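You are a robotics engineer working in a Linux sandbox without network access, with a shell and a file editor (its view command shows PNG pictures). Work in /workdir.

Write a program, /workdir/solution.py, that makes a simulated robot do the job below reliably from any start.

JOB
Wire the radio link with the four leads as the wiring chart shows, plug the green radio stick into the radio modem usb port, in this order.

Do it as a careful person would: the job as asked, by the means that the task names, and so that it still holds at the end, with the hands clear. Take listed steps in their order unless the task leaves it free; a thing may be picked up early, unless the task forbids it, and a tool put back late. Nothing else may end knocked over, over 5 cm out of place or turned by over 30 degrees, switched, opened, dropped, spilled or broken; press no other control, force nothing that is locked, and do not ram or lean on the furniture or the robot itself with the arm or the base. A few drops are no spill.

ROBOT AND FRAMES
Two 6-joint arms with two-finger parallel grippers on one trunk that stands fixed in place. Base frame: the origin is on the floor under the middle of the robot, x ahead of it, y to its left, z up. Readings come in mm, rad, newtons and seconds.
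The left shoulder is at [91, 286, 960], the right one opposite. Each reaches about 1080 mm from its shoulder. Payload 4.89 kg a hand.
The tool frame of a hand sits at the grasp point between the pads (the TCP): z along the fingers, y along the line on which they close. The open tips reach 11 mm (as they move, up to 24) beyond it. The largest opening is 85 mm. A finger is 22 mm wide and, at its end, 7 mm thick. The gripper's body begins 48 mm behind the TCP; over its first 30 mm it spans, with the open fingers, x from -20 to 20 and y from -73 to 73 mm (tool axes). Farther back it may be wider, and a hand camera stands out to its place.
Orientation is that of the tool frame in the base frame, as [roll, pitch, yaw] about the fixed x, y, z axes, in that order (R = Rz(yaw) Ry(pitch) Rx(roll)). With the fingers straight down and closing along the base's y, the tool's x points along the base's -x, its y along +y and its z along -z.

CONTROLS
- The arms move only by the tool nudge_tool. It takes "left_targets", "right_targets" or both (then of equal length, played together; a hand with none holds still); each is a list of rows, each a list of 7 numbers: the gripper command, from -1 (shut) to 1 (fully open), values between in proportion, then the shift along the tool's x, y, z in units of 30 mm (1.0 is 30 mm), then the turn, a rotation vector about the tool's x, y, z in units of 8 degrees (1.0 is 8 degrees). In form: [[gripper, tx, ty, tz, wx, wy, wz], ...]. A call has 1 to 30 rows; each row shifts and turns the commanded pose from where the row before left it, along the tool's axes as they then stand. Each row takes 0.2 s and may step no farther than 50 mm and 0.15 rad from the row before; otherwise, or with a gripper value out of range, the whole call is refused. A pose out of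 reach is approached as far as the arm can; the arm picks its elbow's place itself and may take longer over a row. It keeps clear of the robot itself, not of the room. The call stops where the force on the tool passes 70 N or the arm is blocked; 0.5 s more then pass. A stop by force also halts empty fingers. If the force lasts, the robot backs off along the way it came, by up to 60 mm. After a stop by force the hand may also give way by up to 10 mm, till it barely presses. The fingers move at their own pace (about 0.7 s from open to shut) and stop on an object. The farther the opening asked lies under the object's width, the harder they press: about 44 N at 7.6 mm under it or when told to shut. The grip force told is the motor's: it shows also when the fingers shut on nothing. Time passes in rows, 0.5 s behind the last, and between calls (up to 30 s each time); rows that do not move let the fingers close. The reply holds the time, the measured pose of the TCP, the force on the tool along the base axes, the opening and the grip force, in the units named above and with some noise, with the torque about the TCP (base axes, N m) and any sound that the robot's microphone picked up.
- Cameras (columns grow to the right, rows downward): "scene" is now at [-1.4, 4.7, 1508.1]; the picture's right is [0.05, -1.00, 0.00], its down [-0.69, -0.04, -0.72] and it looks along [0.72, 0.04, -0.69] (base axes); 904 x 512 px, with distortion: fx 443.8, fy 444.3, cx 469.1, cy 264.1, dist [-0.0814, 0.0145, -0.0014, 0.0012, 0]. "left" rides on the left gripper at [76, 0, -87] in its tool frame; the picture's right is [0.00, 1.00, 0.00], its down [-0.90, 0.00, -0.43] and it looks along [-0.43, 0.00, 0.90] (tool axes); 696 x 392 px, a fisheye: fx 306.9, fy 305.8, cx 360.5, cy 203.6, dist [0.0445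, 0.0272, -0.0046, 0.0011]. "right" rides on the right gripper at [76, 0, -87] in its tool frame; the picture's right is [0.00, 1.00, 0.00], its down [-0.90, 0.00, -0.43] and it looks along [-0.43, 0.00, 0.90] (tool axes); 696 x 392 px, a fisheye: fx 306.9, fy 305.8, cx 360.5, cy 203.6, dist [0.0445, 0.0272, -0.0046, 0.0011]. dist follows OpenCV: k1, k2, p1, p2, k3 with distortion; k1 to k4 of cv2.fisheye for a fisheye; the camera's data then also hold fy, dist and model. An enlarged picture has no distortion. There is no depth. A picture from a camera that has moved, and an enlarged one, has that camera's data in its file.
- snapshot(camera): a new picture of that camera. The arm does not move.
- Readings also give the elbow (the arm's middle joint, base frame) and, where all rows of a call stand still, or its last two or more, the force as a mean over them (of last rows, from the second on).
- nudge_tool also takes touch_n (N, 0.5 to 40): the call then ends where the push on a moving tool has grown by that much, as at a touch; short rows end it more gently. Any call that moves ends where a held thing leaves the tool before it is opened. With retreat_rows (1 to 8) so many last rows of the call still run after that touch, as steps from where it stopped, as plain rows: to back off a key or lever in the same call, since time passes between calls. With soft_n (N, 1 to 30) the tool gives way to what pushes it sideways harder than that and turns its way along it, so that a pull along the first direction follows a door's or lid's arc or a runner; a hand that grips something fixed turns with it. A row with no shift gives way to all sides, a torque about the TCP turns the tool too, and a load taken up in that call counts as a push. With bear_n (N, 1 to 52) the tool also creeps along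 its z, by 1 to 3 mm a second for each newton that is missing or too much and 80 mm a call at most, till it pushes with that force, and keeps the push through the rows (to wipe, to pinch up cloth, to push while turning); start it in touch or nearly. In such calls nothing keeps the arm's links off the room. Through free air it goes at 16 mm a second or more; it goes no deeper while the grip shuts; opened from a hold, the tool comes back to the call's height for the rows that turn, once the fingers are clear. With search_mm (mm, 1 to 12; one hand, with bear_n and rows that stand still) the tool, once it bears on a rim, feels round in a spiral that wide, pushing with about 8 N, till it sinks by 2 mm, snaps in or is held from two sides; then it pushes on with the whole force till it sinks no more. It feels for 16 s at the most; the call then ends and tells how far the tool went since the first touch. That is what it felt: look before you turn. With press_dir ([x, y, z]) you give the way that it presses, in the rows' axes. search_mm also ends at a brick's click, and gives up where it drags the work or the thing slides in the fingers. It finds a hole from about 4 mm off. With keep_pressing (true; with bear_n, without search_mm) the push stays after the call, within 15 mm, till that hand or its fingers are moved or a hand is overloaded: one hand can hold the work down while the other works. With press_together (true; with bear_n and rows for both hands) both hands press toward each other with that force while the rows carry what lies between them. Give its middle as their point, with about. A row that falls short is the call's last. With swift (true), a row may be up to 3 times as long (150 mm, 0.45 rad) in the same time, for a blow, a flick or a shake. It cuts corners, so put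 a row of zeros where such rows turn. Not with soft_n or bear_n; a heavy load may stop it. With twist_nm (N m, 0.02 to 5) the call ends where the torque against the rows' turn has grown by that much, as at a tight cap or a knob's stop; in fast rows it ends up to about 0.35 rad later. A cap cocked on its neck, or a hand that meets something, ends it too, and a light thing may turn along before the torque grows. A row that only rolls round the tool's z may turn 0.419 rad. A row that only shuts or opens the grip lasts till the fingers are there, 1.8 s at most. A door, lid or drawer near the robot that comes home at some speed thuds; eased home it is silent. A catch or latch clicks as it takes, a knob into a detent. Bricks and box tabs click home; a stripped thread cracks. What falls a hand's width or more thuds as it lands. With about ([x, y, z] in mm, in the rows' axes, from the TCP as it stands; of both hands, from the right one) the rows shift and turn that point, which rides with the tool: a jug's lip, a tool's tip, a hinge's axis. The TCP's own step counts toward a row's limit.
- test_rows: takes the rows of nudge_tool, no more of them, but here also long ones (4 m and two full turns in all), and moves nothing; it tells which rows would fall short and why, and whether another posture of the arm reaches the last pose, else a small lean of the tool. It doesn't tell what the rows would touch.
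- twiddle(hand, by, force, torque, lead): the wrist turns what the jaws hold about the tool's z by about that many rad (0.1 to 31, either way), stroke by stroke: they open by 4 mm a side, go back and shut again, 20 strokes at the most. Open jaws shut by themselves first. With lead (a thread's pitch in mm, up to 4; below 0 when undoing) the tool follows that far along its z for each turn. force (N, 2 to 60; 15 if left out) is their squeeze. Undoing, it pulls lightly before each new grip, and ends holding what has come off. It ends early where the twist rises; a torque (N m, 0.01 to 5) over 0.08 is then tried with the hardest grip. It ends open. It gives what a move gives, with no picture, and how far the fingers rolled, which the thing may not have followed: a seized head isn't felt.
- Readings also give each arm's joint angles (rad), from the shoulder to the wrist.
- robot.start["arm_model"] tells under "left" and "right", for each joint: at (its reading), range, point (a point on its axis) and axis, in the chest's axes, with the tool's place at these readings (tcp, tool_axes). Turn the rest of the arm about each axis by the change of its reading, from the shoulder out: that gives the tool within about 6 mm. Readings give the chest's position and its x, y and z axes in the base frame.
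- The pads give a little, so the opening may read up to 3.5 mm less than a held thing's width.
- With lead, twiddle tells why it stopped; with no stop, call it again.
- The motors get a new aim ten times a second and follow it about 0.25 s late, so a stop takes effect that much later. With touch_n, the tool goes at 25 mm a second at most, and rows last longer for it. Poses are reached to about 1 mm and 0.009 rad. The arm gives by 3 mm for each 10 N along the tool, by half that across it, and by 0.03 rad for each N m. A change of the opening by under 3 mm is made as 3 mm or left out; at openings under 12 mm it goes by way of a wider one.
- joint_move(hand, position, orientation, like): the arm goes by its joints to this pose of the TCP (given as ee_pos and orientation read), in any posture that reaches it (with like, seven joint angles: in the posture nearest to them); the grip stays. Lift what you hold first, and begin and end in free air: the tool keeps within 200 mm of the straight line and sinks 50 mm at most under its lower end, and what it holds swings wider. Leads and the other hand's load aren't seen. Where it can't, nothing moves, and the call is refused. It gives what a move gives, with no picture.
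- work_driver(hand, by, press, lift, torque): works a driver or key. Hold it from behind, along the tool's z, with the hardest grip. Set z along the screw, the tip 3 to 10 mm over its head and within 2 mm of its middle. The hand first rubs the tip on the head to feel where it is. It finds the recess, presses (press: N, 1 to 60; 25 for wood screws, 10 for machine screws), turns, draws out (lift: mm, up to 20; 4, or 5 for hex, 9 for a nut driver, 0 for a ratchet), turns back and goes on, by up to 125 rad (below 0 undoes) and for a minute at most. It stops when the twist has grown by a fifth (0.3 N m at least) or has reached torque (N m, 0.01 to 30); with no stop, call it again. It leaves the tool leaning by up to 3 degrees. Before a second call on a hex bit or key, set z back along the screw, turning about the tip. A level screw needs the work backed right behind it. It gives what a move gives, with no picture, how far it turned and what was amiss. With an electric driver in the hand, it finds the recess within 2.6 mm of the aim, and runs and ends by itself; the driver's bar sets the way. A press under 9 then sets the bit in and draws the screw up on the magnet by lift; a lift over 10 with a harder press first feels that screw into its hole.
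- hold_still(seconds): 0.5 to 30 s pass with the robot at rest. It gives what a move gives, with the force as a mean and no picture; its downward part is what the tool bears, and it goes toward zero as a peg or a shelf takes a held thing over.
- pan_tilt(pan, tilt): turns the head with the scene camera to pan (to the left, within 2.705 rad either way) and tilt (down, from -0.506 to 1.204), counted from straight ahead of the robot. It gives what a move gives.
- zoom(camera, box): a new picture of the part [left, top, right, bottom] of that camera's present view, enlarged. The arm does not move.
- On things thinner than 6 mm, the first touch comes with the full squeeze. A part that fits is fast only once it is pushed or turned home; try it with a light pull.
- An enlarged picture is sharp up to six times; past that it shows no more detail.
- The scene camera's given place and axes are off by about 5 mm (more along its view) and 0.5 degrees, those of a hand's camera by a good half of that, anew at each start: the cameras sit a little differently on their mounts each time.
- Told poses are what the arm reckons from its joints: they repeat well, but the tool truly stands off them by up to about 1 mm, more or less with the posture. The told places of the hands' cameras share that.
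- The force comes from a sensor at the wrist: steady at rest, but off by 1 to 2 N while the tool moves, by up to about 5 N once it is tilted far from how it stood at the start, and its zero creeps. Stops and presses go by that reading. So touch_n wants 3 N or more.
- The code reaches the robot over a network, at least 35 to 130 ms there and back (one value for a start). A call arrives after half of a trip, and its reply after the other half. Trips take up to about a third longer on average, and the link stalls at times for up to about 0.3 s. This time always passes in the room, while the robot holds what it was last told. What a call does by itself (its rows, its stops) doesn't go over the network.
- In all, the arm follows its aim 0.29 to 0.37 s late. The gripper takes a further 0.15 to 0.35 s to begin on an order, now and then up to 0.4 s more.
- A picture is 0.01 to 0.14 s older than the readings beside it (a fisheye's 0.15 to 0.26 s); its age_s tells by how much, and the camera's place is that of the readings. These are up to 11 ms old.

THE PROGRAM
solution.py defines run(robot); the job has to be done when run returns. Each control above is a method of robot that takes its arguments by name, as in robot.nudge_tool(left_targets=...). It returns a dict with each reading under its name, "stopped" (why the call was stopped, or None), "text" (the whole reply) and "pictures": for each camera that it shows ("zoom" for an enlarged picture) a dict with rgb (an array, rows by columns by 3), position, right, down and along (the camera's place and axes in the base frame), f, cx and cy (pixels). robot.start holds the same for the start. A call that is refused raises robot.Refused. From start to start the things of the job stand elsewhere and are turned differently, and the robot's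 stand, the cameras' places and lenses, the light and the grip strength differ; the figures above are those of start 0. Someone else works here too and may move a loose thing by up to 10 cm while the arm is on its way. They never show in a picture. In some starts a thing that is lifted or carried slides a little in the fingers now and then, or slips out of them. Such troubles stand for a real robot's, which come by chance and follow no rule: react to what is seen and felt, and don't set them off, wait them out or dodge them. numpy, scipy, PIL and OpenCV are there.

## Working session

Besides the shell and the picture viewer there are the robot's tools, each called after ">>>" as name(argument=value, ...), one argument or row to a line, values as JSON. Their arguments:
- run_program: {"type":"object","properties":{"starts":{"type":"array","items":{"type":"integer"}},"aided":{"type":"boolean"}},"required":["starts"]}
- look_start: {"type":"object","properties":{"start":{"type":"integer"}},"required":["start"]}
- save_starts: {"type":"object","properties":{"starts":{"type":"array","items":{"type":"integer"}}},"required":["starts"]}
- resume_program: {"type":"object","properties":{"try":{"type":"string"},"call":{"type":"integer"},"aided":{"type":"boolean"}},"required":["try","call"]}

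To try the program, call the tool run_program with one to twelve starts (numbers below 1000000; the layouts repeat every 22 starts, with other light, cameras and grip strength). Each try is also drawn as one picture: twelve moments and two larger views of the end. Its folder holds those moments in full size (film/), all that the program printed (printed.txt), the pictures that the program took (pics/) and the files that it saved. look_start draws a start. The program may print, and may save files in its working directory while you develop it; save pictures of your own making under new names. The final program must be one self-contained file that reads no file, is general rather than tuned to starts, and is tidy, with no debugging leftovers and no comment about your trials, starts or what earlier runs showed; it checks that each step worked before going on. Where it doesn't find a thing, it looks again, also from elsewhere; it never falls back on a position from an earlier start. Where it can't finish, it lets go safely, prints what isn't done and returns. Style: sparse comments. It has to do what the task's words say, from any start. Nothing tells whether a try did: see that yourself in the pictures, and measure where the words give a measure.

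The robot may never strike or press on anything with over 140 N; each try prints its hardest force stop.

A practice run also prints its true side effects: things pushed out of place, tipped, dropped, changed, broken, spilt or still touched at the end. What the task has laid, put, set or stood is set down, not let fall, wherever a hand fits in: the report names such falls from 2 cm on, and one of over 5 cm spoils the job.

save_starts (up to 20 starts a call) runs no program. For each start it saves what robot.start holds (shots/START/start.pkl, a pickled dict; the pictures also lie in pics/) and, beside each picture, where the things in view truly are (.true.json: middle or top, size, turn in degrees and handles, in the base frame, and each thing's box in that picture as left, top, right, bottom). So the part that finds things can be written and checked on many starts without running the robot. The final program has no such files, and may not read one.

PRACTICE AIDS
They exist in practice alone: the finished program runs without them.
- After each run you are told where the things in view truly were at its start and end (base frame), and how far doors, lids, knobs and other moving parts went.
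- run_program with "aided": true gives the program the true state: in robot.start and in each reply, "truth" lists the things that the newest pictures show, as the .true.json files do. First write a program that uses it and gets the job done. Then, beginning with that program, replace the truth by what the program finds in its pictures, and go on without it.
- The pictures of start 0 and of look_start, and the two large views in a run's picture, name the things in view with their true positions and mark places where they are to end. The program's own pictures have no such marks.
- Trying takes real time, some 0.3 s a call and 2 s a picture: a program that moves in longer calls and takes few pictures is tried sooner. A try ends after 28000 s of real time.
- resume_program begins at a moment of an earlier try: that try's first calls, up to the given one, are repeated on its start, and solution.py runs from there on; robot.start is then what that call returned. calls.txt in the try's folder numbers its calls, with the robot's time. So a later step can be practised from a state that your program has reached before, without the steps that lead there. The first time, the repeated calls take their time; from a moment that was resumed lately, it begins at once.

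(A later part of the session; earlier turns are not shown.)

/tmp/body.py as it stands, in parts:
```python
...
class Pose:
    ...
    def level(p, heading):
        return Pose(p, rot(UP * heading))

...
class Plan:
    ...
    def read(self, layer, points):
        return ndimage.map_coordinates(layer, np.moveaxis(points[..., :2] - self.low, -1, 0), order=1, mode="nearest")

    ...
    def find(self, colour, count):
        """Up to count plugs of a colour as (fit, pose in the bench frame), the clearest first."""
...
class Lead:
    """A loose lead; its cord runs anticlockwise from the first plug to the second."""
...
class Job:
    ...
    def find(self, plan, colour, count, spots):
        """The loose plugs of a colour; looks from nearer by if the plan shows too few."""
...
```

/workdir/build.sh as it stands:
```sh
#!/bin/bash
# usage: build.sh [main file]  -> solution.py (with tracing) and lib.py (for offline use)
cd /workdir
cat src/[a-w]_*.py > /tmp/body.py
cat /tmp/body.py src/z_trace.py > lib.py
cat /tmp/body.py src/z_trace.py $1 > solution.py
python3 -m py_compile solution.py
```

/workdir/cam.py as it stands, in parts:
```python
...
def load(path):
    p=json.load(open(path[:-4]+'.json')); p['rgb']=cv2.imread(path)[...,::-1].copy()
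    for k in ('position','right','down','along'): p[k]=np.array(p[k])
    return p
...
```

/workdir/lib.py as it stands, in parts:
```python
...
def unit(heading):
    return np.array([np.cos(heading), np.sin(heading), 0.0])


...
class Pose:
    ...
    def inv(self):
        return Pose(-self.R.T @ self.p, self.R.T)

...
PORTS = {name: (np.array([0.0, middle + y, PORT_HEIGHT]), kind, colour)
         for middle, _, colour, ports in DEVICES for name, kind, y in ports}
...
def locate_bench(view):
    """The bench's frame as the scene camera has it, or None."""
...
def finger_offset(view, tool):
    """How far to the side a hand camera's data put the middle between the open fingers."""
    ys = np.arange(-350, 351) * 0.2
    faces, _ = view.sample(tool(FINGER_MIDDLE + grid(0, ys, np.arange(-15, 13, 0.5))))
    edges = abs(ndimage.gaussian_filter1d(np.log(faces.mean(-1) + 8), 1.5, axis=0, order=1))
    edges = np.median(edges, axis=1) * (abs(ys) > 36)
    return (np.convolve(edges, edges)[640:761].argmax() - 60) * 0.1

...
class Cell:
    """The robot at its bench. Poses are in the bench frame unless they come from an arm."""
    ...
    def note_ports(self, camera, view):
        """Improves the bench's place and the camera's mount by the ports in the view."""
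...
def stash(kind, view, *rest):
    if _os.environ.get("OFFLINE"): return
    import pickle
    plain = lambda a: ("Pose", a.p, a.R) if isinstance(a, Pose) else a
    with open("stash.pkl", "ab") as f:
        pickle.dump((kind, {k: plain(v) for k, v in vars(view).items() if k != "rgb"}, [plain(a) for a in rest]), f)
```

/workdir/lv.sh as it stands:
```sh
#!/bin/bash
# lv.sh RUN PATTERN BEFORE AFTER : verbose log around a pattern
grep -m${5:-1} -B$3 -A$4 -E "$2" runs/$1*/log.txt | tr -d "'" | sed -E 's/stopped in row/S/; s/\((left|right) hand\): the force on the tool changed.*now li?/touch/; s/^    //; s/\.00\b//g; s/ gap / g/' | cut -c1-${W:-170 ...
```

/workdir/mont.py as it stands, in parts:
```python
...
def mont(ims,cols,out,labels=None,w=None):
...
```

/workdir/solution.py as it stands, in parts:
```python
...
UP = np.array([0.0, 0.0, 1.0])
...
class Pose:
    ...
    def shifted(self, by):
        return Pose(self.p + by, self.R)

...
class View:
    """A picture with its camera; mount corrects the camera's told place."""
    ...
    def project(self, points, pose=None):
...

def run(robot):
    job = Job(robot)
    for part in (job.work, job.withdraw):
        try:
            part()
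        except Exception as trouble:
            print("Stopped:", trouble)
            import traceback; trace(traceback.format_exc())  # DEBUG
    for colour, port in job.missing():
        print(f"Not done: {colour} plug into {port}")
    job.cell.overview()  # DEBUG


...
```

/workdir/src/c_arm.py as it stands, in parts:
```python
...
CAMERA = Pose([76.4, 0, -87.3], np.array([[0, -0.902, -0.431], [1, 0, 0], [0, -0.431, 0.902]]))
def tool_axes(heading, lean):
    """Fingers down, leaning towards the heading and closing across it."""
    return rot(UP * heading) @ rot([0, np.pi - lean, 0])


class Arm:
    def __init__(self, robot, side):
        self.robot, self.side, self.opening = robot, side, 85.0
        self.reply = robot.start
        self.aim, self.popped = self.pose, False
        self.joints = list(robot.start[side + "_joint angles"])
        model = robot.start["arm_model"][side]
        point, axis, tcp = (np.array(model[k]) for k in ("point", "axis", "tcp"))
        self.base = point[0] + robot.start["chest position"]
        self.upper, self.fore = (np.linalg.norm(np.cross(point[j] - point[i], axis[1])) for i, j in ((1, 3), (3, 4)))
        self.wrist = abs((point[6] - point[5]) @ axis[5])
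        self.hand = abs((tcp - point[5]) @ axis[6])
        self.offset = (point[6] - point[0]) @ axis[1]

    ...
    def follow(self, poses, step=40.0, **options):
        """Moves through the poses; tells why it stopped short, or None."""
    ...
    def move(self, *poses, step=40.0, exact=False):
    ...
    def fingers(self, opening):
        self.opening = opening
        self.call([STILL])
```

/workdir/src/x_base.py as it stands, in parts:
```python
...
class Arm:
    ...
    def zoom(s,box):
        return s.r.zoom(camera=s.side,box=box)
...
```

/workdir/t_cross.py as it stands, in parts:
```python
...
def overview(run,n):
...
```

```bash
cd /workdir && ls runs/024_start32/pics | head -40 | tr '\n' ' '; ls runs/024_start32/film; awk '/^overview 1$/,/^overview 2$/' runs/024_start32/log.txt | cut -c1-150; cat mont.py
```

```text
000_left.json 000_left.png 000_right.json 000_right.png 000_scene.json 000_scene.png 004_scene.json 004_scene.png 005_zoom.json 005_zoom.png 006_zoom.json 006_zoom.png 007_zoom.json 007_zoom.png 010_left.json 010_left.png 012_left.json 012_left.png 015_left.json 015_left.png 017_left.json 017_left.png 019_left.json 019_left.png 023_right.json 023_right.png 026_right.json 026_right.png 028_right.json 028_right.png 031_right.json 031_right.png 033_right.json 033_right.png 036_zoom.json 036_zoom.png 037_zoom.json 037_zoom.png 038_zoom.json 038_zoom.png 00_0s.png
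01_21s.png
02_50s.png
03_84s.png
04_110s.png
05_144s.png
06_186s.png
07_235s.png
08_298s.png
09_353s.png
10_445s.png
11_545s.png
overview 1
found black [-102.0 28.0 -20.0] [-141.0 -69.0 -20.0]
found yellow [-42.0 -264.0 20.0] [-79.0 -166.0 20.0]
found blue [-168.0 267.0 -20.0] [-206.0 170.0 -20.0]
found red [-82.0 188.0 0.0] [-87.0 83.0 0.0]
touch blue red 5.41 0.00
covers [('blue', 'red')] ready [] {'black': [-81.0, 69.0], 'yellow': [-309.0, -152.0], 'blue': [156.0, 313.0], 'red': [75.0, 197.0]}
moves [('yellow', 460), ('blue', -150), ('black', 310), ('blue', 0), ('red', -160), ('yellow', 150)] {'black': 4, 'yellow': 4, 'blue': 4, 'red': 4}
test left every row is in reach
transfer yellow 460 left [-216.3 -244.5 2.4] 205.00 0
    left 23 t 65.60 [678.9 -244.6 808.2] F [0.3 0.7 0.1] gap 19.90 
cord yellow 0.47 0.97 0.50 -0.00
    left 2 t 66.80 [679.3 -243.8 775.1] F [0.7 0.2 0.4] gap 19.90 
    left 4 t 68.40 [679.3 -244.1 764.0] F [-0.3 0.9 0.9] gap 19.90 stopped in row 4 (left hand): the force on the tool changed by as much as was asked
tips -0.70
    left 1 t 69.70 [679.3 -244.1 764.2] F [0.2 0.4 0.9] gap 3.90 
pinched 3.90 34.40
    left 21 t 84.00 [818.1 -214.9 1026.9] F [1.2 1.0 -2.8] gap 3.10 
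    left 28 t 90.30 [809.2 459.8 1033.9] F [-0.1 0.1 0.4] gap 2.30 
    left 28 t 96.60 [610.9 459.7 766.6] F [1.2 1.3 -2.0] gap 2.30 
    left 1 t 98.00 [610.9 459.7 766.6] F [1.4 1.0 -2.2] gap 13.30 
    left 4 t 99.50 [588.5 460.2 807.0] F [1.2 1.0 -2.8] gap 13.30 
    left 12 t 102.70 [442.9 488.4 1129.4] F [0.4 0.4 0.1] gap 13.30 
    left 1 t 103.60 [447.6 489.3 1129.1] F [-0.2 0.2 0.0] gap 13.30 
overview 2
import cv2,numpy as np,sys,glob
def mont(ims,cols,out,labels=None,w=None):
    w=w or ims[0].shape[1]; h=int(round(w*ims[0].shape[0]/ims[0].shape[1]))
    o=[]
    for i,im in enumerate(ims):
        s=min(w/im.shape[1],h/im.shape[0]); t=cv2.resize(im,None,fx=s,fy=s,interpolation=cv2.INTER_AREA if s<1 else cv2.INTER_CUBIC)[:h,:w]
        if t.ndim==2: t=cv2.cvtColor(t,cv2.COLOR_GRAY2BGR)
        c=np.zeros((h,w,3),np.uint8); c[:t.shape[0],:t.shape[1]]=t
        if labels: cv2.putText(c,str(labels[i]),(4,16),0,0.5,(255,0,255),1)
        o.append(c)
    while len(o)%cols: o.append(o[0]*0)
    cv2.imwrite(out,np.vstack([np.hstack(o[i:i+cols]) for i in range(0,len(o),cols)]))
if __name__=='__main__':
    run=glob.glob(f'runs/{sys.argv[1]}*')[0]; cols=int(sys.argv[2]); w=int(sys.argv[3])
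    fs=[f for n in sys.argv[4:] for f in sorted(glob.glob(f'{run}/pics/{int(n):03d}_*.png'))]
    mont([cv2.imread(f) for f in fs],cols,'v/a.png',[f.split('/')[-1][:-4] for f in fs],w)
```

```bash
cd /workdir && ls runs/024_start32/pics/*.png | sed -n 17,26p | xargs -n1 basename | tr '\n' ' '; python3 - <<'E'
import cv2,glob
from mont import mont
P=sorted(glob.glob("runs/024_start32/pics/*.png"))
fs=["runs/024_start32/film/03_84s.png"]+[p for p in P if "left" in p][6:7]+[p for p in P if "zoom" in p][6:7]+[p for p in P if "zoom" in p][9:10]
print(fs)
mont([cv2.imread(f) for f in fs],2,'v/a.png',[f[-12:-4] for f in fs],800)
E
```

```text
033_right.png 036_zoom.png 037_zoom.png 038_zoom.png 043_zoom.png 058_zoom.png 059_zoom.png 060_zoom.png 063_left.png 065_left.png ['runs/024_start32/film/03_84s.png', 'runs/024_start32/pics/063_left.png', 'runs/024_start32/pics/043_zoom.png', 'runs/024_start32/pics/060_zoom.png']
```

View /workdir/v/a.png

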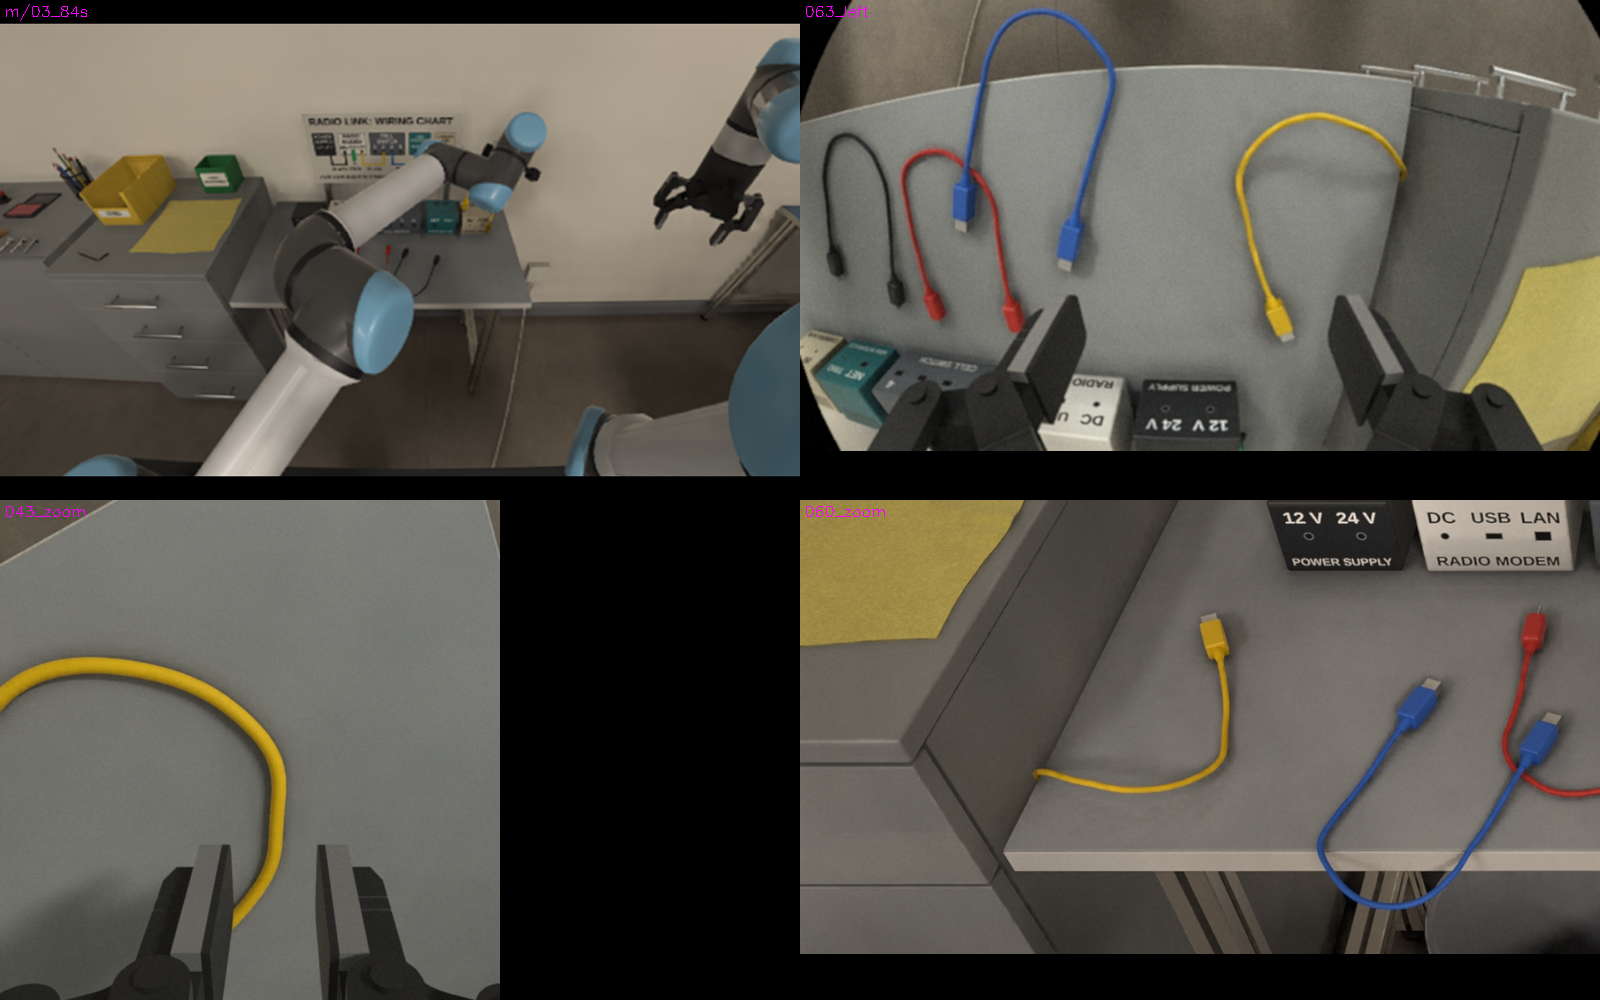

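```bash
cd /workdir && cat t_cross.py | head -40; cat stash.py | head -30
```

```text
from stash import *
def overview(run,n):
    run=glob.glob(f'runs/{run}*')[0]
    bp,bh,mounts,_=pickle.load(open(f'{run}/over{n:02d}.pkl','rb')); bench=Pose.level(bp,bh)
    fs=[f for f in sorted(glob.glob(f'{run}/pics/*zoom.json')) if json.load(open(f))['position'][2]>1400][3*n:3*n+3]
    plan=Plan((BENCH_FRONT - 100, BENCH_RIGHT - 40), (BENCH_BACK, BENCH_LEFT + 25)); vs=[]
    for f in fs:
        d=json.load(open(f)); d['rgb']=cv2.imread(f[:-4]+'png')[...,::-1].copy(); vs.append(View(d,mounts['scene']))
    for v in sorted(vs,key=lambda v:v.focal[0]): plan.add(v,bench,np.zeros(v.rgb.shape[:2],np.uint8))
    return plan,bench
if __name__=='__main__':
    ims=[];labs=[]
    for s in (0,4,5,9,11,15,18,20):
        plan,bench=overview(f'020_start{s}',1)
        leads={c:Lead(plan,c,[p for f,p in plan.find(c,2)]) for c in LEADS}
        for a,b in itertools.combinations(leads.values(),2):
            t=a.touching(b)
            if t.any():
                m=a.discs[t,:2].mean(0); v=plan.views[int(plan.read(plan.source,m[None])[0])]
                ims.append(v.sample(bench(grid(m[0]+np.arange(40,-40,-.25),m[1]+np.arange(40,-40,-.25),4)))[0][...,::-1])
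                labs.append(f'{s} {a.colour} {a.hidden_by(plan,b):.1f} {b.colour} {b.hidden_by(plan,a):.1f}')
    mont(ims,5,'v/a.png',labs,320)
import os,sys,json,pickle,glob; os.environ.setdefault('OFFLINE','0')
from lib import *
from mont import mont
def un(a): return Pose(a[1],a[2]) if isinstance(a,tuple) and len(a)==3 and isinstance(a[0],str) and a[0]=='Pose' else a
def stashed(run,kind):
    run=glob.glob(f'runs/{run}*')[0]; js=[(f,json.load(open(f))) for f in sorted(glob.glob(run+'/pics/*.json')) if 'true' not in f]
    out=[]; f=open(run+'/stash.pkl','rb'); k=0
    while True:
        try: kd,vd,rest=pickle.load(f)
        except EOFError: break
        v=View.__new__(View); v.__dict__.update({a:un(b) for a,b in vd.items()})
        while not (np.allclose(js[k][1]['position'],v.told.p,atol=0.06) and abs(js[k][1]['f']-v.focal[0])<0.1 and abs(js[k][1]['cx']-v.centre[0])<0.1): k+=1
        if kd==kind:
            v.file=js[k][0][:-4]+'png'; v.rgb=cv2.imread(v.file)[...,::-1].copy(); out.append((v,*map(un,rest)))
    return out
def overlay(v,colour,pose,hid):
    im=v.rgb[...,::-1].copy(); im[hid>0]=im[hid>0]//2+[60,0,60]
    pts,nr,bl,sc=contour(v,colour,pose,hid)
    for u in v.project(pose(pts)): cv2.circle(im,(int(u[0]),int(u[1])),1,(0,255,255),-1)
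    return im
if __name__=='__main__':
    fits=stashed(sys.argv[1],'fit'); ims=[]; labs=[]
    for i in map(int,sys.argv[2:]):
        v,colour,guess,spread,shifts,gap=fits[i]; hid=hand_mask(v,gap); least=0.8*len(contour(v,colour,guess,hid)[0])
        res=[fit_plug(v,colour,guess.varied(np.array(s,float)),spread,hid,least) for s in shifts]
        p,sh=max(res,key=lambda r:r[1]); d=guess.inv()*p
        print(i,v.file[-12:],colour,[round(float(r[1]),2) for r in res],d.p.round(1),np.degrees(rotvec(d.R)).round(1))
        ims.append(overlay(v,colour,p,hid)[150:600,125:575]); labs.append(f'{i} {sh:.2f}')
    mont(ims,min(len(ims),3),'v/a.png',labs,500)
```

```bash
cd /workdir && cat > t_skew.py <<'E'
# data of all transfers: shape before (pinch frame) and plugs after (relative to the slot)
from t_cross import *
import re
from multiprocessing import Pool
def nums(s): return [float(v) for v in re.findall(r'-?\d+\.?\d*',s)]
def one(run):
    L=open(f'runs/{run}/log.txt').read().split('\n'); out=[]; n=0; k=0
    f=open(f'runs/{run}/stash.pkl','rb'); cords=[]
    while True:
        try: kd,vd,rest=pickle.load(f)
        except EOFError: break
        if kd=='cord': cords.append(rest)
    cur=None
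    for l in L:
        if l.startswith('overview'):
            n=int(l.split()[1])
        elif l.startswith('transfer'):
            w=l.split(); v=nums(' '.join(w[4:])); cur=dict(run=run,n=n,colour=w[1],slot=int(w[2]),hand=w[3],side=v[3])
        elif l.startswith('cord '):
            v=nums(l); c=cords[k]; k+=1
            cur['point']=Pose.level(c[1],c[2])([0,0,0]); cur['heading']=c[2]+v[3]; cur['point']=Pose.level(c[1],cur['heading'])([0,v[2],0])
        elif l.startswith('pinched'): cur['gap']=nums(l)[0]
        elif l.startswith('TROUBLE'): cur=None
        elif cur and 'gap' in cur and l.startswith('found '+cur['colour']) and n==cur['n']+1:
            cur['after']=np.reshape(nums(l),(-1,3))
            if len(out)<9:
                try:
                    plan,_=overview(run+'/',cur['n']); lead=Lead(plan,cur['colour'],[p for f,p in plan.find(cur['colour'],2)])
                    cur['cord']=lead.cord; cur['plugs']=np.array([[*p.p[:2],p.heading] for p in lead.plugs])
                    plan,_=overview(run+'/',cur['n']+1); lead=Lead(plan,cur['colour'],[p for f,p in plan.find(cur['colour'],2)])
                    cur['cord2']=lead.cord; cur['plugs2']=np.array([[*p.p[:2],p.heading] for p in lead.plugs]); cur['span2']=lead.span
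                    out.append(cur)
                except Exception as e: print(run,n,repr(e))
            cur=None
    return out
if __name__=='__main__':
    runs=[os.path.basename(r) for r in sorted(glob.glob('runs/02[04]_*')) if not r.endswith('35')]
    with Pool(2) as p: D=sum(p.map(one,runs),[])
    pickle.dump(D,open('transfers.pkl','wb')); print(len(D))
E
sed -i "s#run=glob.glob(f'runs/{run}\*')\[0\]#run=glob.glob(f'runs/{run}')[0] if run.endswith('/') else glob.glob(f'runs/{run}*')[0]#" t_cross.py; OMP_NUM_THREADS=1 timeout 570 python3 t_skew.py
```

```text
143
```

```bash
cd /workdir && cat > t_skew2.py <<'E'
import os; os.environ['OFFLINE']='0'
from lib import *
import pickle
D=pickle.load(open('transfers.pkl','rb')); R=[]; ims=[]
for d in D:
    c=d['cord']; k=np.linalg.norm(c-d['point'][:2],axis=1).argmin(); n=len(c)
    h=d['heading']; way=c[min(k+2,n-1)]-c[k-2]
    if unit(h)[:2]@way<0: h+=np.pi
    F=Pose.level(d['point'],h+np.pi/2).inv()     # cord runs along -y, plugs towards +x
    P=F(np.c_[d['plugs'][:,:2],[0,0]])[:,:2]
    A=d['plugs2'][:,:2]-[0,d['slot']]
    off=(k-(n-1)/2)*5
    ang=np.arctan2(P[:,1].mean(),P[:,0].mean())
    R.append([off,np.degrees(ang),P[0,1]-P[1,1],A[:,1].mean(),A[0,1]-A[1,1],d['span2'][0]-d['slot'],d['span2'][1]-d['slot'],d['gap'],d['cord2'][:,0].min(),d['side'],n*5-5])
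    d['F']=F
R=np.array(R); np.set_printoptions(precision=1,suppress=True,linewidth=150)
print("off ang width | mid width lo hi gap apex side len"); print(R.mean(0)); print(R.std(0))
for i in np.argsort(-np.maximum(-R[:,5],R[:,6]))[:22]: print(D[i]['run'][-7:],D[i]['n'],D[i]['colour'][:3],D[i]['slot'],R[i])
for name,y in (('mid',R[:,3]),('lo',R[:,5]),('hi',R[:,6]),('w',R[:,4])):
    X=np.c_[np.ones(len(R)),R[:,0],R[:,1],R[:,2]-104,abs(R[:,0]),abs(R[:,1])]
    b=np.linalg.lstsq(X,y,rcond=None)[0]; print(name,np.round(b,2).tolist(),y.std().round(1),(y-X@b).std().round(1),abs(y-X@b).max().round(1))
im=np.full((900,1500,3),255,np.uint8)
col={'black':(0,0,0),'yellow':(0,180,220),'blue':(255,0,0),'red':(0,0,255)}
order=np.argsort(-np.maximum(-R[:,5],R[:,6]))
for j,i in enumerate(list(order[:14])+list(order[30::28])[:4]):
    d=D[i]; ox,oy=125+250*(j%6),260+300*(j//6)
    b=d['F'](np.c_[d['cord'],np.zeros(len(d['cord']))])[:,:2]; a=d['cord2']-[-275,d['slot']]
    cv2.polylines(im,[np.int32(np.c_[ox-b[:,1],oy-b[:,0]])],False,(170,170,170),2); cv2.polylines(im,[np.int32(np.c_[ox-a[:,1],oy-a[:,0]])],False,col[d['colour']],2)
    cv2.circle(im,(ox,oy),3,(0,160,0),-1); cv2.putText(im,f"{d['run'][-2:]}/{d['n']} off{R[i,0]:.0f} a{R[i,1]:.0f}",(ox-80,oy+28),0,0.5,(0,0,0),1)
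cv2.imwrite('v/a.png',im)
E
python3 t_skew2.py
```

```text
off ang width | mid width lo hi gap apex side len
[  -1.4    1.5  100.2    2.5   94.5  -59.8   63.6    3.6 -277.4  175.   336.5]
[ 9.7  9.1 17.3 14.4 16.6 14.1 12.8  0.4 12.7 11.9  7.7]
start38 7 bla 310 [   0.   -17.5  102.5   82.   102.    18.8  148.6    3.6 -141.3  170.   340. ]
start15 1 bla 210 [  50.   -45.4   46.1  -47.   134.  -135.2   79.4    3.6 -286.   235.   310. ]
_start0 2 bla 310 [  60.   -53.2   13.2  -24.5  137.  -116.3  104.1    3.6 -297.3  265.   270. ]
_start0 3 bla 310 [ -27.5   29.5  138.2   31.   124.   -73.4  105.2    3.6 -288.   215.   305. ]
_start9 2 bla 350 [ -37.5   16.9   93.1   18.5  149.   -69.4  102.5    3.5 -278.   205.   345. ]
start39 3 bla 310 [  25.   -20.9   92.   -35.5  101.   -95.5   55.4    3.6 -274.   200.   330. ]
_start4 2 blu -190 [ -57.5   38.1   51.6   14.   114.   -89.4   84.5    3.8 -274.   230.   335. ]
start28 4 blu 0 [ -27.5   18.3   94.7   31.5   95.   -61.4   88.6    3.6 -276.   195.   345. ]
start15 2 yel 460 [ -17.5   12.2   99.6   24.5   97.   -55.4   81.     3.6 -278.   190.   335. ]
start20 3 bla 310 [   0.    -0.8  107.4  -17.5  107.   -80.5   55.4    4.  -274.   170.   340. ]
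start11 1 yel 140 [   0.    -6.4  104.8  -15.5  113.   -80.    65.4    3.6 -279.   170.   340. ]
_start4 4 blu 0 [  -2.5   -3.4  135.4    7.5   97.   -50.9   79.4    3.8 -276.   175.   335. ]
start23 9 yel 460 [  -2.5    1.1   89.3  -16.   108.   -78.    59.4    4.  -288.3  170.   345. ]
_start4 11 blu 0 [   0.    -1.4   98.5    7.    96.   -51.4   77.4    3.8 -276.   170.   340. ]
start15 7 yel 150 [  -2.5   -0.8  104.2   18.    98.   -51.4   76.9    3.6 -281.7  175.   335. ]
_start5 2 blu 140 [   0.     2.5  106.7   16.5  103.   -53.4   76.     3.6 -280.   170.   340. ]
_start9 8 blu 70 [  -2.5   15.   108.2  -12.   112.   -76.    53.9    2.9 -293.4  175.   335. ]
_start9 5 blu 190 [   0.     2.9   74.7   15.   106.   -61.4   76.     3.5 -294.   170.   340. ]
_start4 3 bla 310 [   0.    -5.   103.7  -16.   100.   -75.5   55.4    3.8 -280.1  170.   340. ]
_start0 4 bla 310 [  -2.5    4.6  139.3    3.5   97.   -67.4   75.4    3.6 -278.   175.   335. ]
start30 4 bla 310 [  -2.5    4.3  104.2  -63.5   -1.   -73.5    2.     3.6 -278.   175.   335. ]
start15 4 bla 210 [  -2.5    6.6  188.3   -0.5  103.   -73.4   60.8    2.9 -285.9  175.   335. ]
mid [-0.46, -1.07, -0.42, -0.07, -0.82, 0.82] 14.4 12.7 65.4
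lo [-59.29, -0.89, -0.48, -0.09, -1.36, 0.56] 14.1 10.8 59.9
hi [58.61, -0.76, -0.68, 0.02, -0.2, 1.03] 12.8 10.8 60.0
w [91.51, -0.25, -0.4, 0.05, 0.36, 0.41] 16.6 15.3 100.1
```

View /workdir/v/a.png

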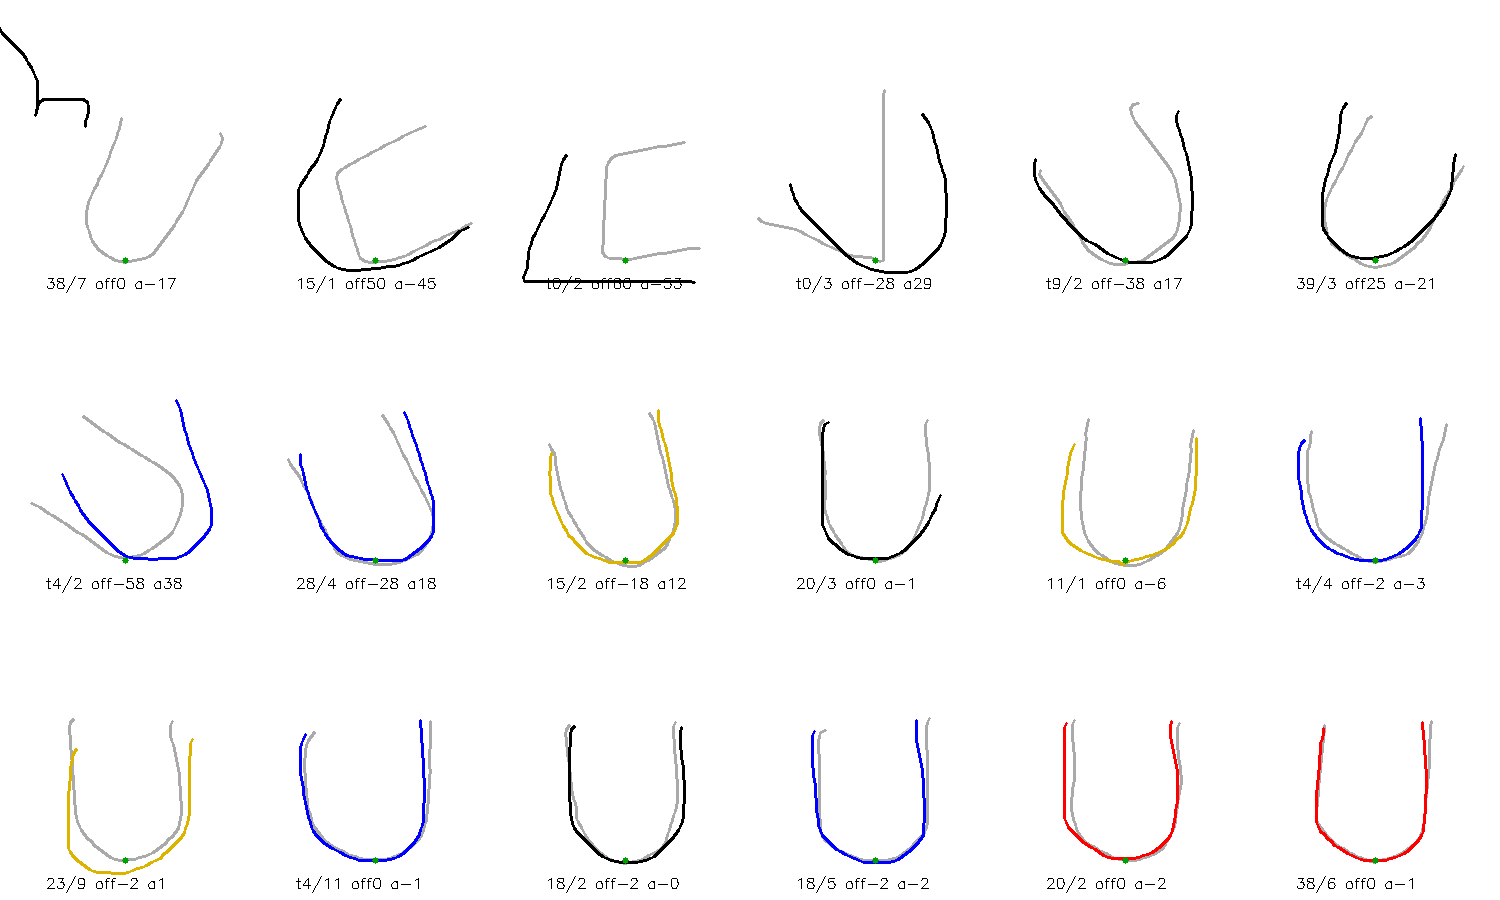

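```bash
cd /workdir && awk '$2>=350 && $2<=361' runs/024_start39/calls.txt; cp solution.py old/solution_024.py; cat > src/x_rel.py <<'E'

def run(robot):
    arm = Arm(robot, "left"); right = Arm(robot, "right")
    p = np.array([627.0, 200.0, 750.0])
    axes = tool_axes(np.pi / 2, 0.75)
    goal = Pose(p - axes @ (CAMERA.p + 330 * CAMERA.R[:, 2]), axes)
    right.move(goal.shifted(UP * 100), goal)
    def see():
        pic = robot.snapshot(camera="right")["pictures"]["right"]
        u, v = View(pic).project(p + UP * 20)
        robot.zoom(camera="right", box=[int(u - 75), int(v - 75), int(u + 75), int(v + 75)])
    see()
    arm.fingers(arm.gap + 11); see()
    tool = arm.pose
    arm.follow([tool.shifted(- tool.R[:, 2] * 22)], 15); see()
    arm.follow([tool.shifted(UP * 18 - tool.R[:, 2] * 30)], 15); see()
    arm.follow([tool.shifted(UP * 45 - tool.R[:, 2] * 30)], 15); see()
    robot.snapshot(camera="left")
E
python3 - <<'E'
s=open('src/c_arm.py').read()
print('arm_model' in s)
E
sed -i 's/^def run(robot):\n    arm/XX/' src/x_rel.py; python3 - <<'E'
import pickle
S=pickle.load(open('/workdir/shots/0/start.pkl','rb'))
s=open('/workdir/src/x_rel.py').read()
s=s.replace('def run(robot):\n','def run(robot):\n    robot.start.setdefault("arm_model", %r)\n'%({k:{a:(b.tolist() if hasattr(b,"tolist") else b) for a,b in v.items()} for k,v in S["arm_model"].items() if isinstance(v,dict)},))
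open('/workdir/src/x_rel.py','w').write(s)
E
./build.sh src/x_rel.py
```

```text
132 353.3 s nudge_tool
133 354.6 s nudge_tool
134 356.1 s nudge_tool
135 360.7 s nudge_tool
136 360.8 s zoom
137 360.9 s zoom
138 361.0 s zoom
True
```

>>> resume_program(
  try="024_start39",
  call=132,
)

```text
start 39: the program ran to its end; ended at 364 s after 16 calls; force stops 0; side effects: rl yellow lead is still touched; picture: runs/025_start39/film.png
truly, at the start (base frame, mm): blue network lead middle [656.0, 412.0, 743.0]; blue network plug middle [766.0, 456.0, 747.0], turned -94.0 degrees; blue network plug middle [758.0, 353.0, 747.0], turned -94.0 degrees; red trigger lead middle [698.0, 283.0, 743.0]; red trigger plug middle [815.0, 299.0, 747.0], turned -108.0 degrees; red trigger plug middle [783.0, 200.0, 747.0], turned -108.0 degrees; black power lead middle [656.0, 30.0, 744.0]; black power plug middle [755.0, 93.0, 747.0], turned -84.0 degrees; black power plug middle [765.0, -11.0, 748.0], turned -83.0 degrees; yellow network lead middle [752.0, 24.0, 743.0]; yellow network plug middle [865.0, 60.0, 747.0], turned -99.0 degrees; yellow network plug middle [849.0, -43.0, 747.0], turned -99.0 degrees; green radio stick middle [889.0, 508.0, 748.0], turned -78.0 degrees
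truly, at the end (base frame, mm): blue network lead middle [674.0, 52.0, 744.0]; blue network plug middle [773.0, 109.0, 747.0], turned -95.0 degrees; blue network plug middle [785.0, 11.0, 747.0], turned -78.0 degrees; red trigger lead middle [678.0, -119.0, 743.0]; red trigger plug middle [782.0, -66.0, 747.0], turned -96.0 degrees; red trigger plug middle [785.0, -169.0, 747.0], turned -82.0 degrees; black power lead middle [680.0, 360.0, 743.0]; black power plug middle [801.0, 379.0, 747.0], turned -111.0 degrees; black power plug middle [755.0, 277.0, 747.0], turned -94.0 degrees; yellow network lead middle [610.0, 201.0, 797.0]; yellow network plug middle [689.0, 243.0, 752.0], turned -99.0 degrees; yellow network plug middle [711.0, 159.0, 752.0], turned -84.0 degrees; green radio stick middle [889.0, 508.0, 748.0], turned -78.0 degrees; radio modem usb port middle [901.0, 277.0, 780.0], turned -90.0 degrees
truly, parts that move: top tool drawer unit drawer slides from 0 (shut) to 405 (open) mm: 0 at the start, 0 to 0 on the way, 0 at the end; second tool drawer unit drawer slides from 0 (shut) to 405 (open) mm: 0 at the start, 0 to 0 on the way, 0 at the end
```

```bash
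cd /workdir && python3 - <<'E'
import cv2,glob
from mont import mont
P=sorted(glob.glob("runs/025_start39/pics/*.png"))
fs=[p for p in P if "zoom" in p][-5:]+[p for p in P if "left" in p][-1:]
mont([cv2.imread(f) for f in fs],3,'v/a.png',[f[-12:-4] for f in fs],520)
E
```

```text
(no output)
```

View /workdir/v/a.png

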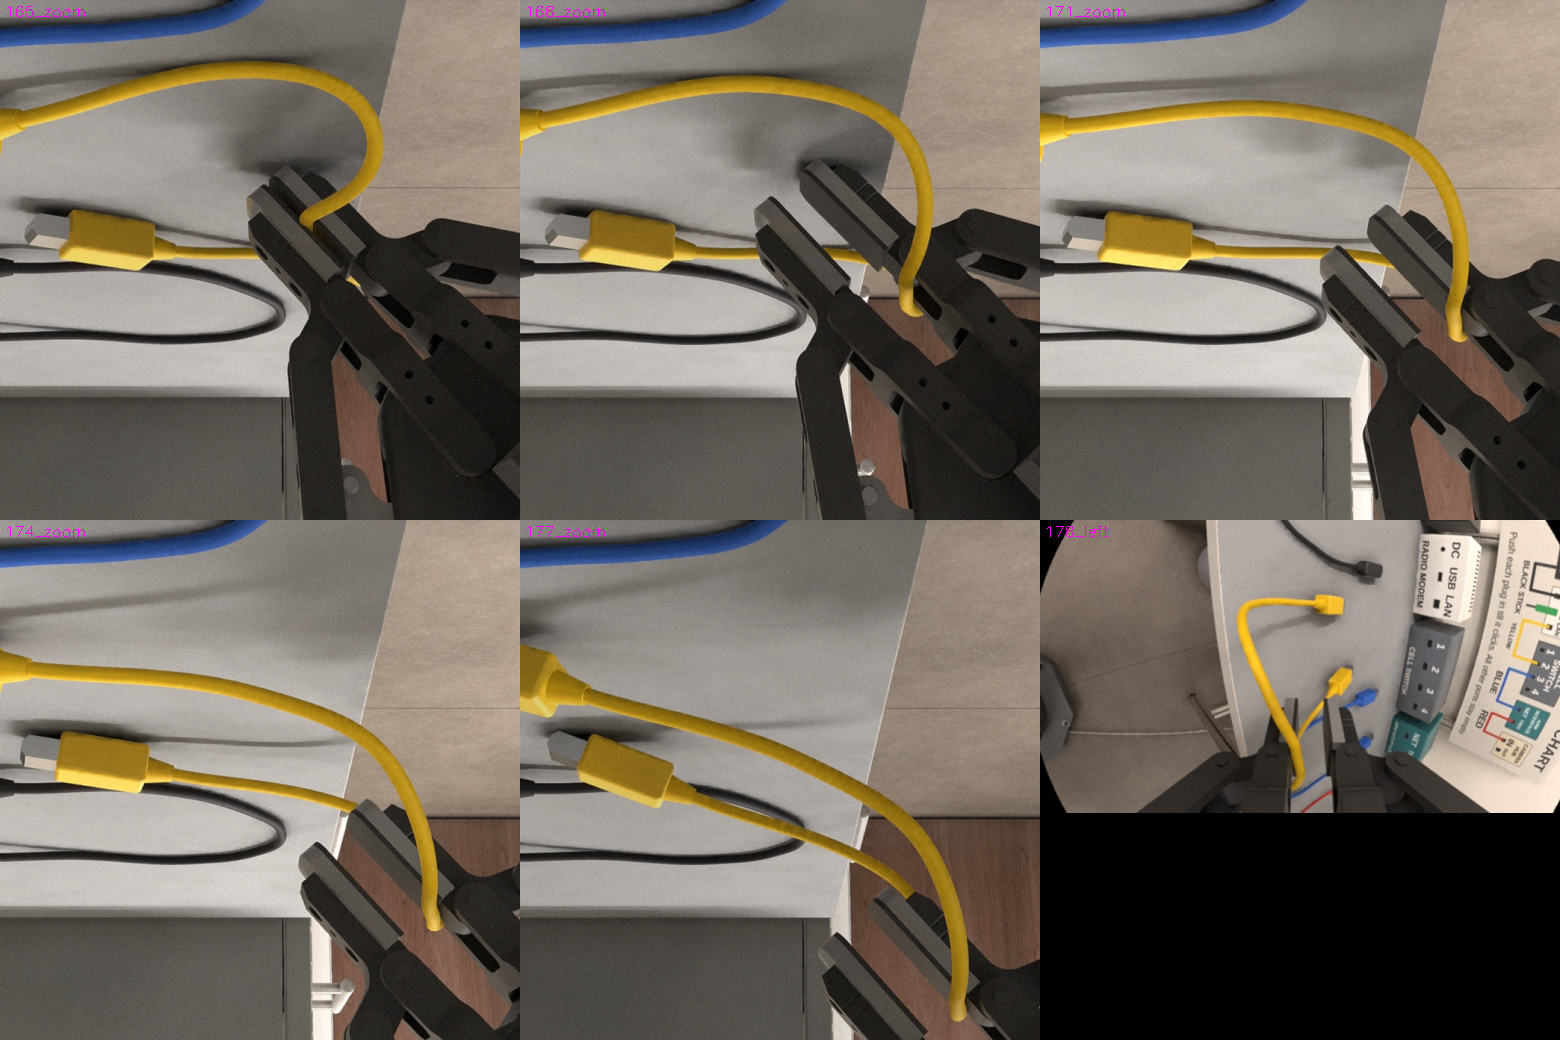

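```bash
cd /workdir
W=150 ./lv.sh 024_start28 TROUBLE 9 0 2; echo ======; W=150 ./lv.sh 024_start24 "TROUBLE the fing" 11 0; echo =====;  W=150 ./lv.sh 024_start34 TROUBLE 9 9
```

```text
test left every row is in reach
transfer blue 0 left [-358.0 236.4 2.4] 170 0
left 19 t 106.30 [535.9 236.6 808.6] F [0.3 0.1 -0.1] g19.60 
cord blue 0.34 0.88 2.50 -0
left 2 t 107.50 [537.9 237.0 775.4] F [0.4 0.1 -0.8] g19.60 
left 4 t 109.10 [538.2 237.0 760.5] F [0.2 -0.3 -0.4] g19.60 
tips -2.92
left 1 t 110.60 [538.2 236.9 760.6] F [0.7 -0.3 -0.3] g1.20 
pinched 1.20 38.50
TROUBLE the fingers did not close cleanly on the blue cord
--
test left every row is in reach
transfer blue 0 left [-351.9 204.9 2.4] 200 0
left 13 t 128.50 [541.8 206.0 808.8] F [0.7 0.2 -0.2] g20.40 
cord blue -0.56 0.92 -2.50 -0
left 2 t 129.70 [540.5 203.6 776.0] F [0.6 -0.1 -0.7] g20.40 
left 4 t 131.20 [539.9 203.7 760.7] F [-0.1 -0.1 -0.5] g20.40 
tips -2.72
left 1 t 132.60 [539.9 203.7 760.7] F [-0.3 0.0 -0.4] g1.20 
pinched 1.20 38.80
TROUBLE the fingers did not close cleanly on the blue cord
======
found red [-99.0 -183.0 0.0]
taking red IN 8.09 right [16.0 0.0] False 38
right 16 t 642.60 [788.1 -182.1 810.2] F [-0.8 0.9 0.5] g37.60 
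fit red 1 [1.5 0.9 -1.7] [0.1 0.7 -0.3]
right 1 t 643.70 [789.0 -181.3 787.3] F [-1.2 0.6 1.1] g37.60 
right 1 t 644.60 [790.5 -182.1 788.0] F [-1.4 1.3 0.1] g37.60 
right 2 t 646.30 [789.8 -181.3 765.2] F [-1.4 1.1 0.6] g37.60 
right 1 t 647.80 [789.7 -181.3 765.4] F [-2.1 0.6 1.6] g21.60 
right 1 t 649.10 [789.7 -181.3 765.7] F [-1.9 0.5 1.1] g16 
staged 16 3.80
shut 16 3.80
TROUBLE the fingers did not close cleanly on the red plug
=====
left 1 t 369.80 [780.8 254.4 789.2] F [-0.7 -0.5 -0.3] g37.60 
left 2 t 371.50 [778.7 255.2 764.9] F [-0.8 -0.1 0.4] g37.60 
left 1 t 373 [778.8 254.8 766.1] F [-1.9 -1.9 1.9] g22.10 
left 1 t 378.70 [778.5 255.4 766.1] F [-1.3 -2.3 2.0] g16 
staged 16 0.10
left 1 t 380.10 [779.1 255.4 766.1] F [-0.8 -1.5 1.5] g16 
shut 16 34.60
fit black 0.95 [1.4 0.4 -0.5] [-0.1 0.2 0.0]
left 10 t 386.20 [842.7 269.1 808.9] F [-0.8 -0.5 -0.7] g16 
TROUBLE the black plug was caught or lost on its way
left 2 t 388 [816.7 268.5 809.5] F [-0.4 -0.8 -1.1] g16 
left 3 t 390.40 [817.0 268.5 766.8] F [-1.3 -0.5 -0.2] g16 
left 1 t 391.70 [816.9 268.5 766.8] F [-1.4 -0.5 -0.2] g26.90 
left 4 t 393.20 [808.7 268.1 813.8] F [-1.0 0.0 0.0] g26.90 
left 4 t 394.80 [872.8 266.6 844.8] F [-1.8 0.8 -0.5] g26.90 
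fit black 0.20 [6.7 0.9 2.7] [-0.1 -0.7 -0.1]
check black DC False
left 16 t 399.10 [447.6 489.2 1130.0] F [-0.5 -0.2 0.3] g26.90 
overview 9
```

```bash
cd /workdir && cat > t_survey.py <<'E'
import os,sys,json,glob; os.environ.setdefault('OFFLINE','0')
from lib import *
from mont import mont
def pic(f):
    d=json.load(open(f)); d['rgb']=cv2.imread(f[:-4]+'png')[...,::-1].copy(); return d
def replay(run,verbose=True):
    fs=sorted(glob.glob(f'{run}/pics/*.json'))
    c=Cell.__new__(Cell); c.sightings=[]; c.mounts={k:np.zeros(6) for k in ('scene','left','right')}; c.offsets={}
    for side in ('left','right'):
        v=View(pic(f'{run}/pics/000_{side}.json')); c.offsets[side]=finger_offset(v,v.told*CAMERA.inv())
    c.bench=locate_bench(View(pic(f'{run}/pics/000_scene.json'))); seen=False; ims=[]
    for f in fs[3:]:
        cam=f.split('_')[-1][:-5]
        if cam=='zoom' and seen: break
        seen|=cam in('left','right'); cam='scene' if cam=='zoom' else cam
        v=View(pic(f),c.mounts[cam]); n=len(c.sightings); before=c.bench
        c.note_ports(cam,v)
        if verbose:
            print(f[-14:-5],c.bench.p.round(1),round(np.degrees(c.bench.heading),2),list(c.sightings[-1][2]) if len(c.sightings)>n else None, c.mounts[cam][:3].round(1))
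            im=v.rgb[...,::-1].copy()
            for name,(p,_,_) in PORTS.items():
                u=v.project(before(p)); cv2.circle(im,(int(u[0]),int(u[1])),3,(0,0,255),1)
            if len(c.sightings)>n:
                for u in c.sightings[-1][2].values(): cv2.circle(im,(int(u[0]),int(u[1])),6,(0,255,0),1)
            if cam!='scene': ims.append(im)
    if ims: mont(ims[:4],2,'v/a.png',None,696)
    return c
if __name__=='__main__': replay(glob.glob(f'runs/{sys.argv[1]}*')[0])
E
python3 t_survey.py 024_start35
```

```text
004_scene [886.8  50.1 737.1] 0.5 ['12V', 'DC', 'USB', 'LAN', '1', '2', '3', '4', 'NET', 'IN', 'OUT'] [-0.1  0.1 -0.6]
/005_zoom [884.6  45.6 738.1] 0.69 ['1', '2', '3', '4', 'NET', 'TRIG', 'IN', 'OUT'] [-0.3  0.2 -2.1]
/006_zoom [884.1  50.3 738.3] 0.34 ['12V', '24V', 'DC', 'USB', 'LAN', '1', '2', '3', '4', 'NET', 'TRIG'] [-0.2  0.2 -3.4]
/007_zoom [884.6  50.7 738. ] 0.32 ['12V', '24V', 'DC', 'USB', 'LAN'] [-0.2  0.2 -3.5]
/010_left [891.8  15.1 739.7] -0.91 ['1', '2'] [ 0.8 -0.5 -0.8]
/012_left [895.2  10.5 743.8] -0.87 ['1', '2', '3'] [ 0.9  2.5 -5.9]
/015_left [893.4   8.1 742.9] -0.86 ['12V', 'USB', '1', '2'] [  0.6   1.5 -10.1]
/017_left [895.1   9.2 741. ] -0.32 ['USB', '1', '2', '3'] [ 0.2 -0.8 -7.7]
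/020_left [894.9   9.6 740.6] -0.38 ['DC', 'USB', '1', '2', '3'] [ 0.1 -1.1 -7.3]
024_right [894.9   9.6 740.6] -0.38 ['2', '3'] [-2.2  0.8  0.6]
026_right [894.6   9.5 740.9] -0.48 ['2', '3', 'IN'] [-2.4  0.2  1.2]
029_right [894.7   9.2 740.7] -0.39 ['2', '3', 'IN'] [-2.5 -0.3  1.9]
031_right [894.7   9.4 740.6] -0.35 ['USB', '1', '2', '3', 'IN'] [-2.4 -0.6  1.5]
034_right [894.8   9.7 740.5] -0.38 ['DC', 'USB', '1', '2', '3', 'IN'] [-2.5 -0.5  1.4]
```

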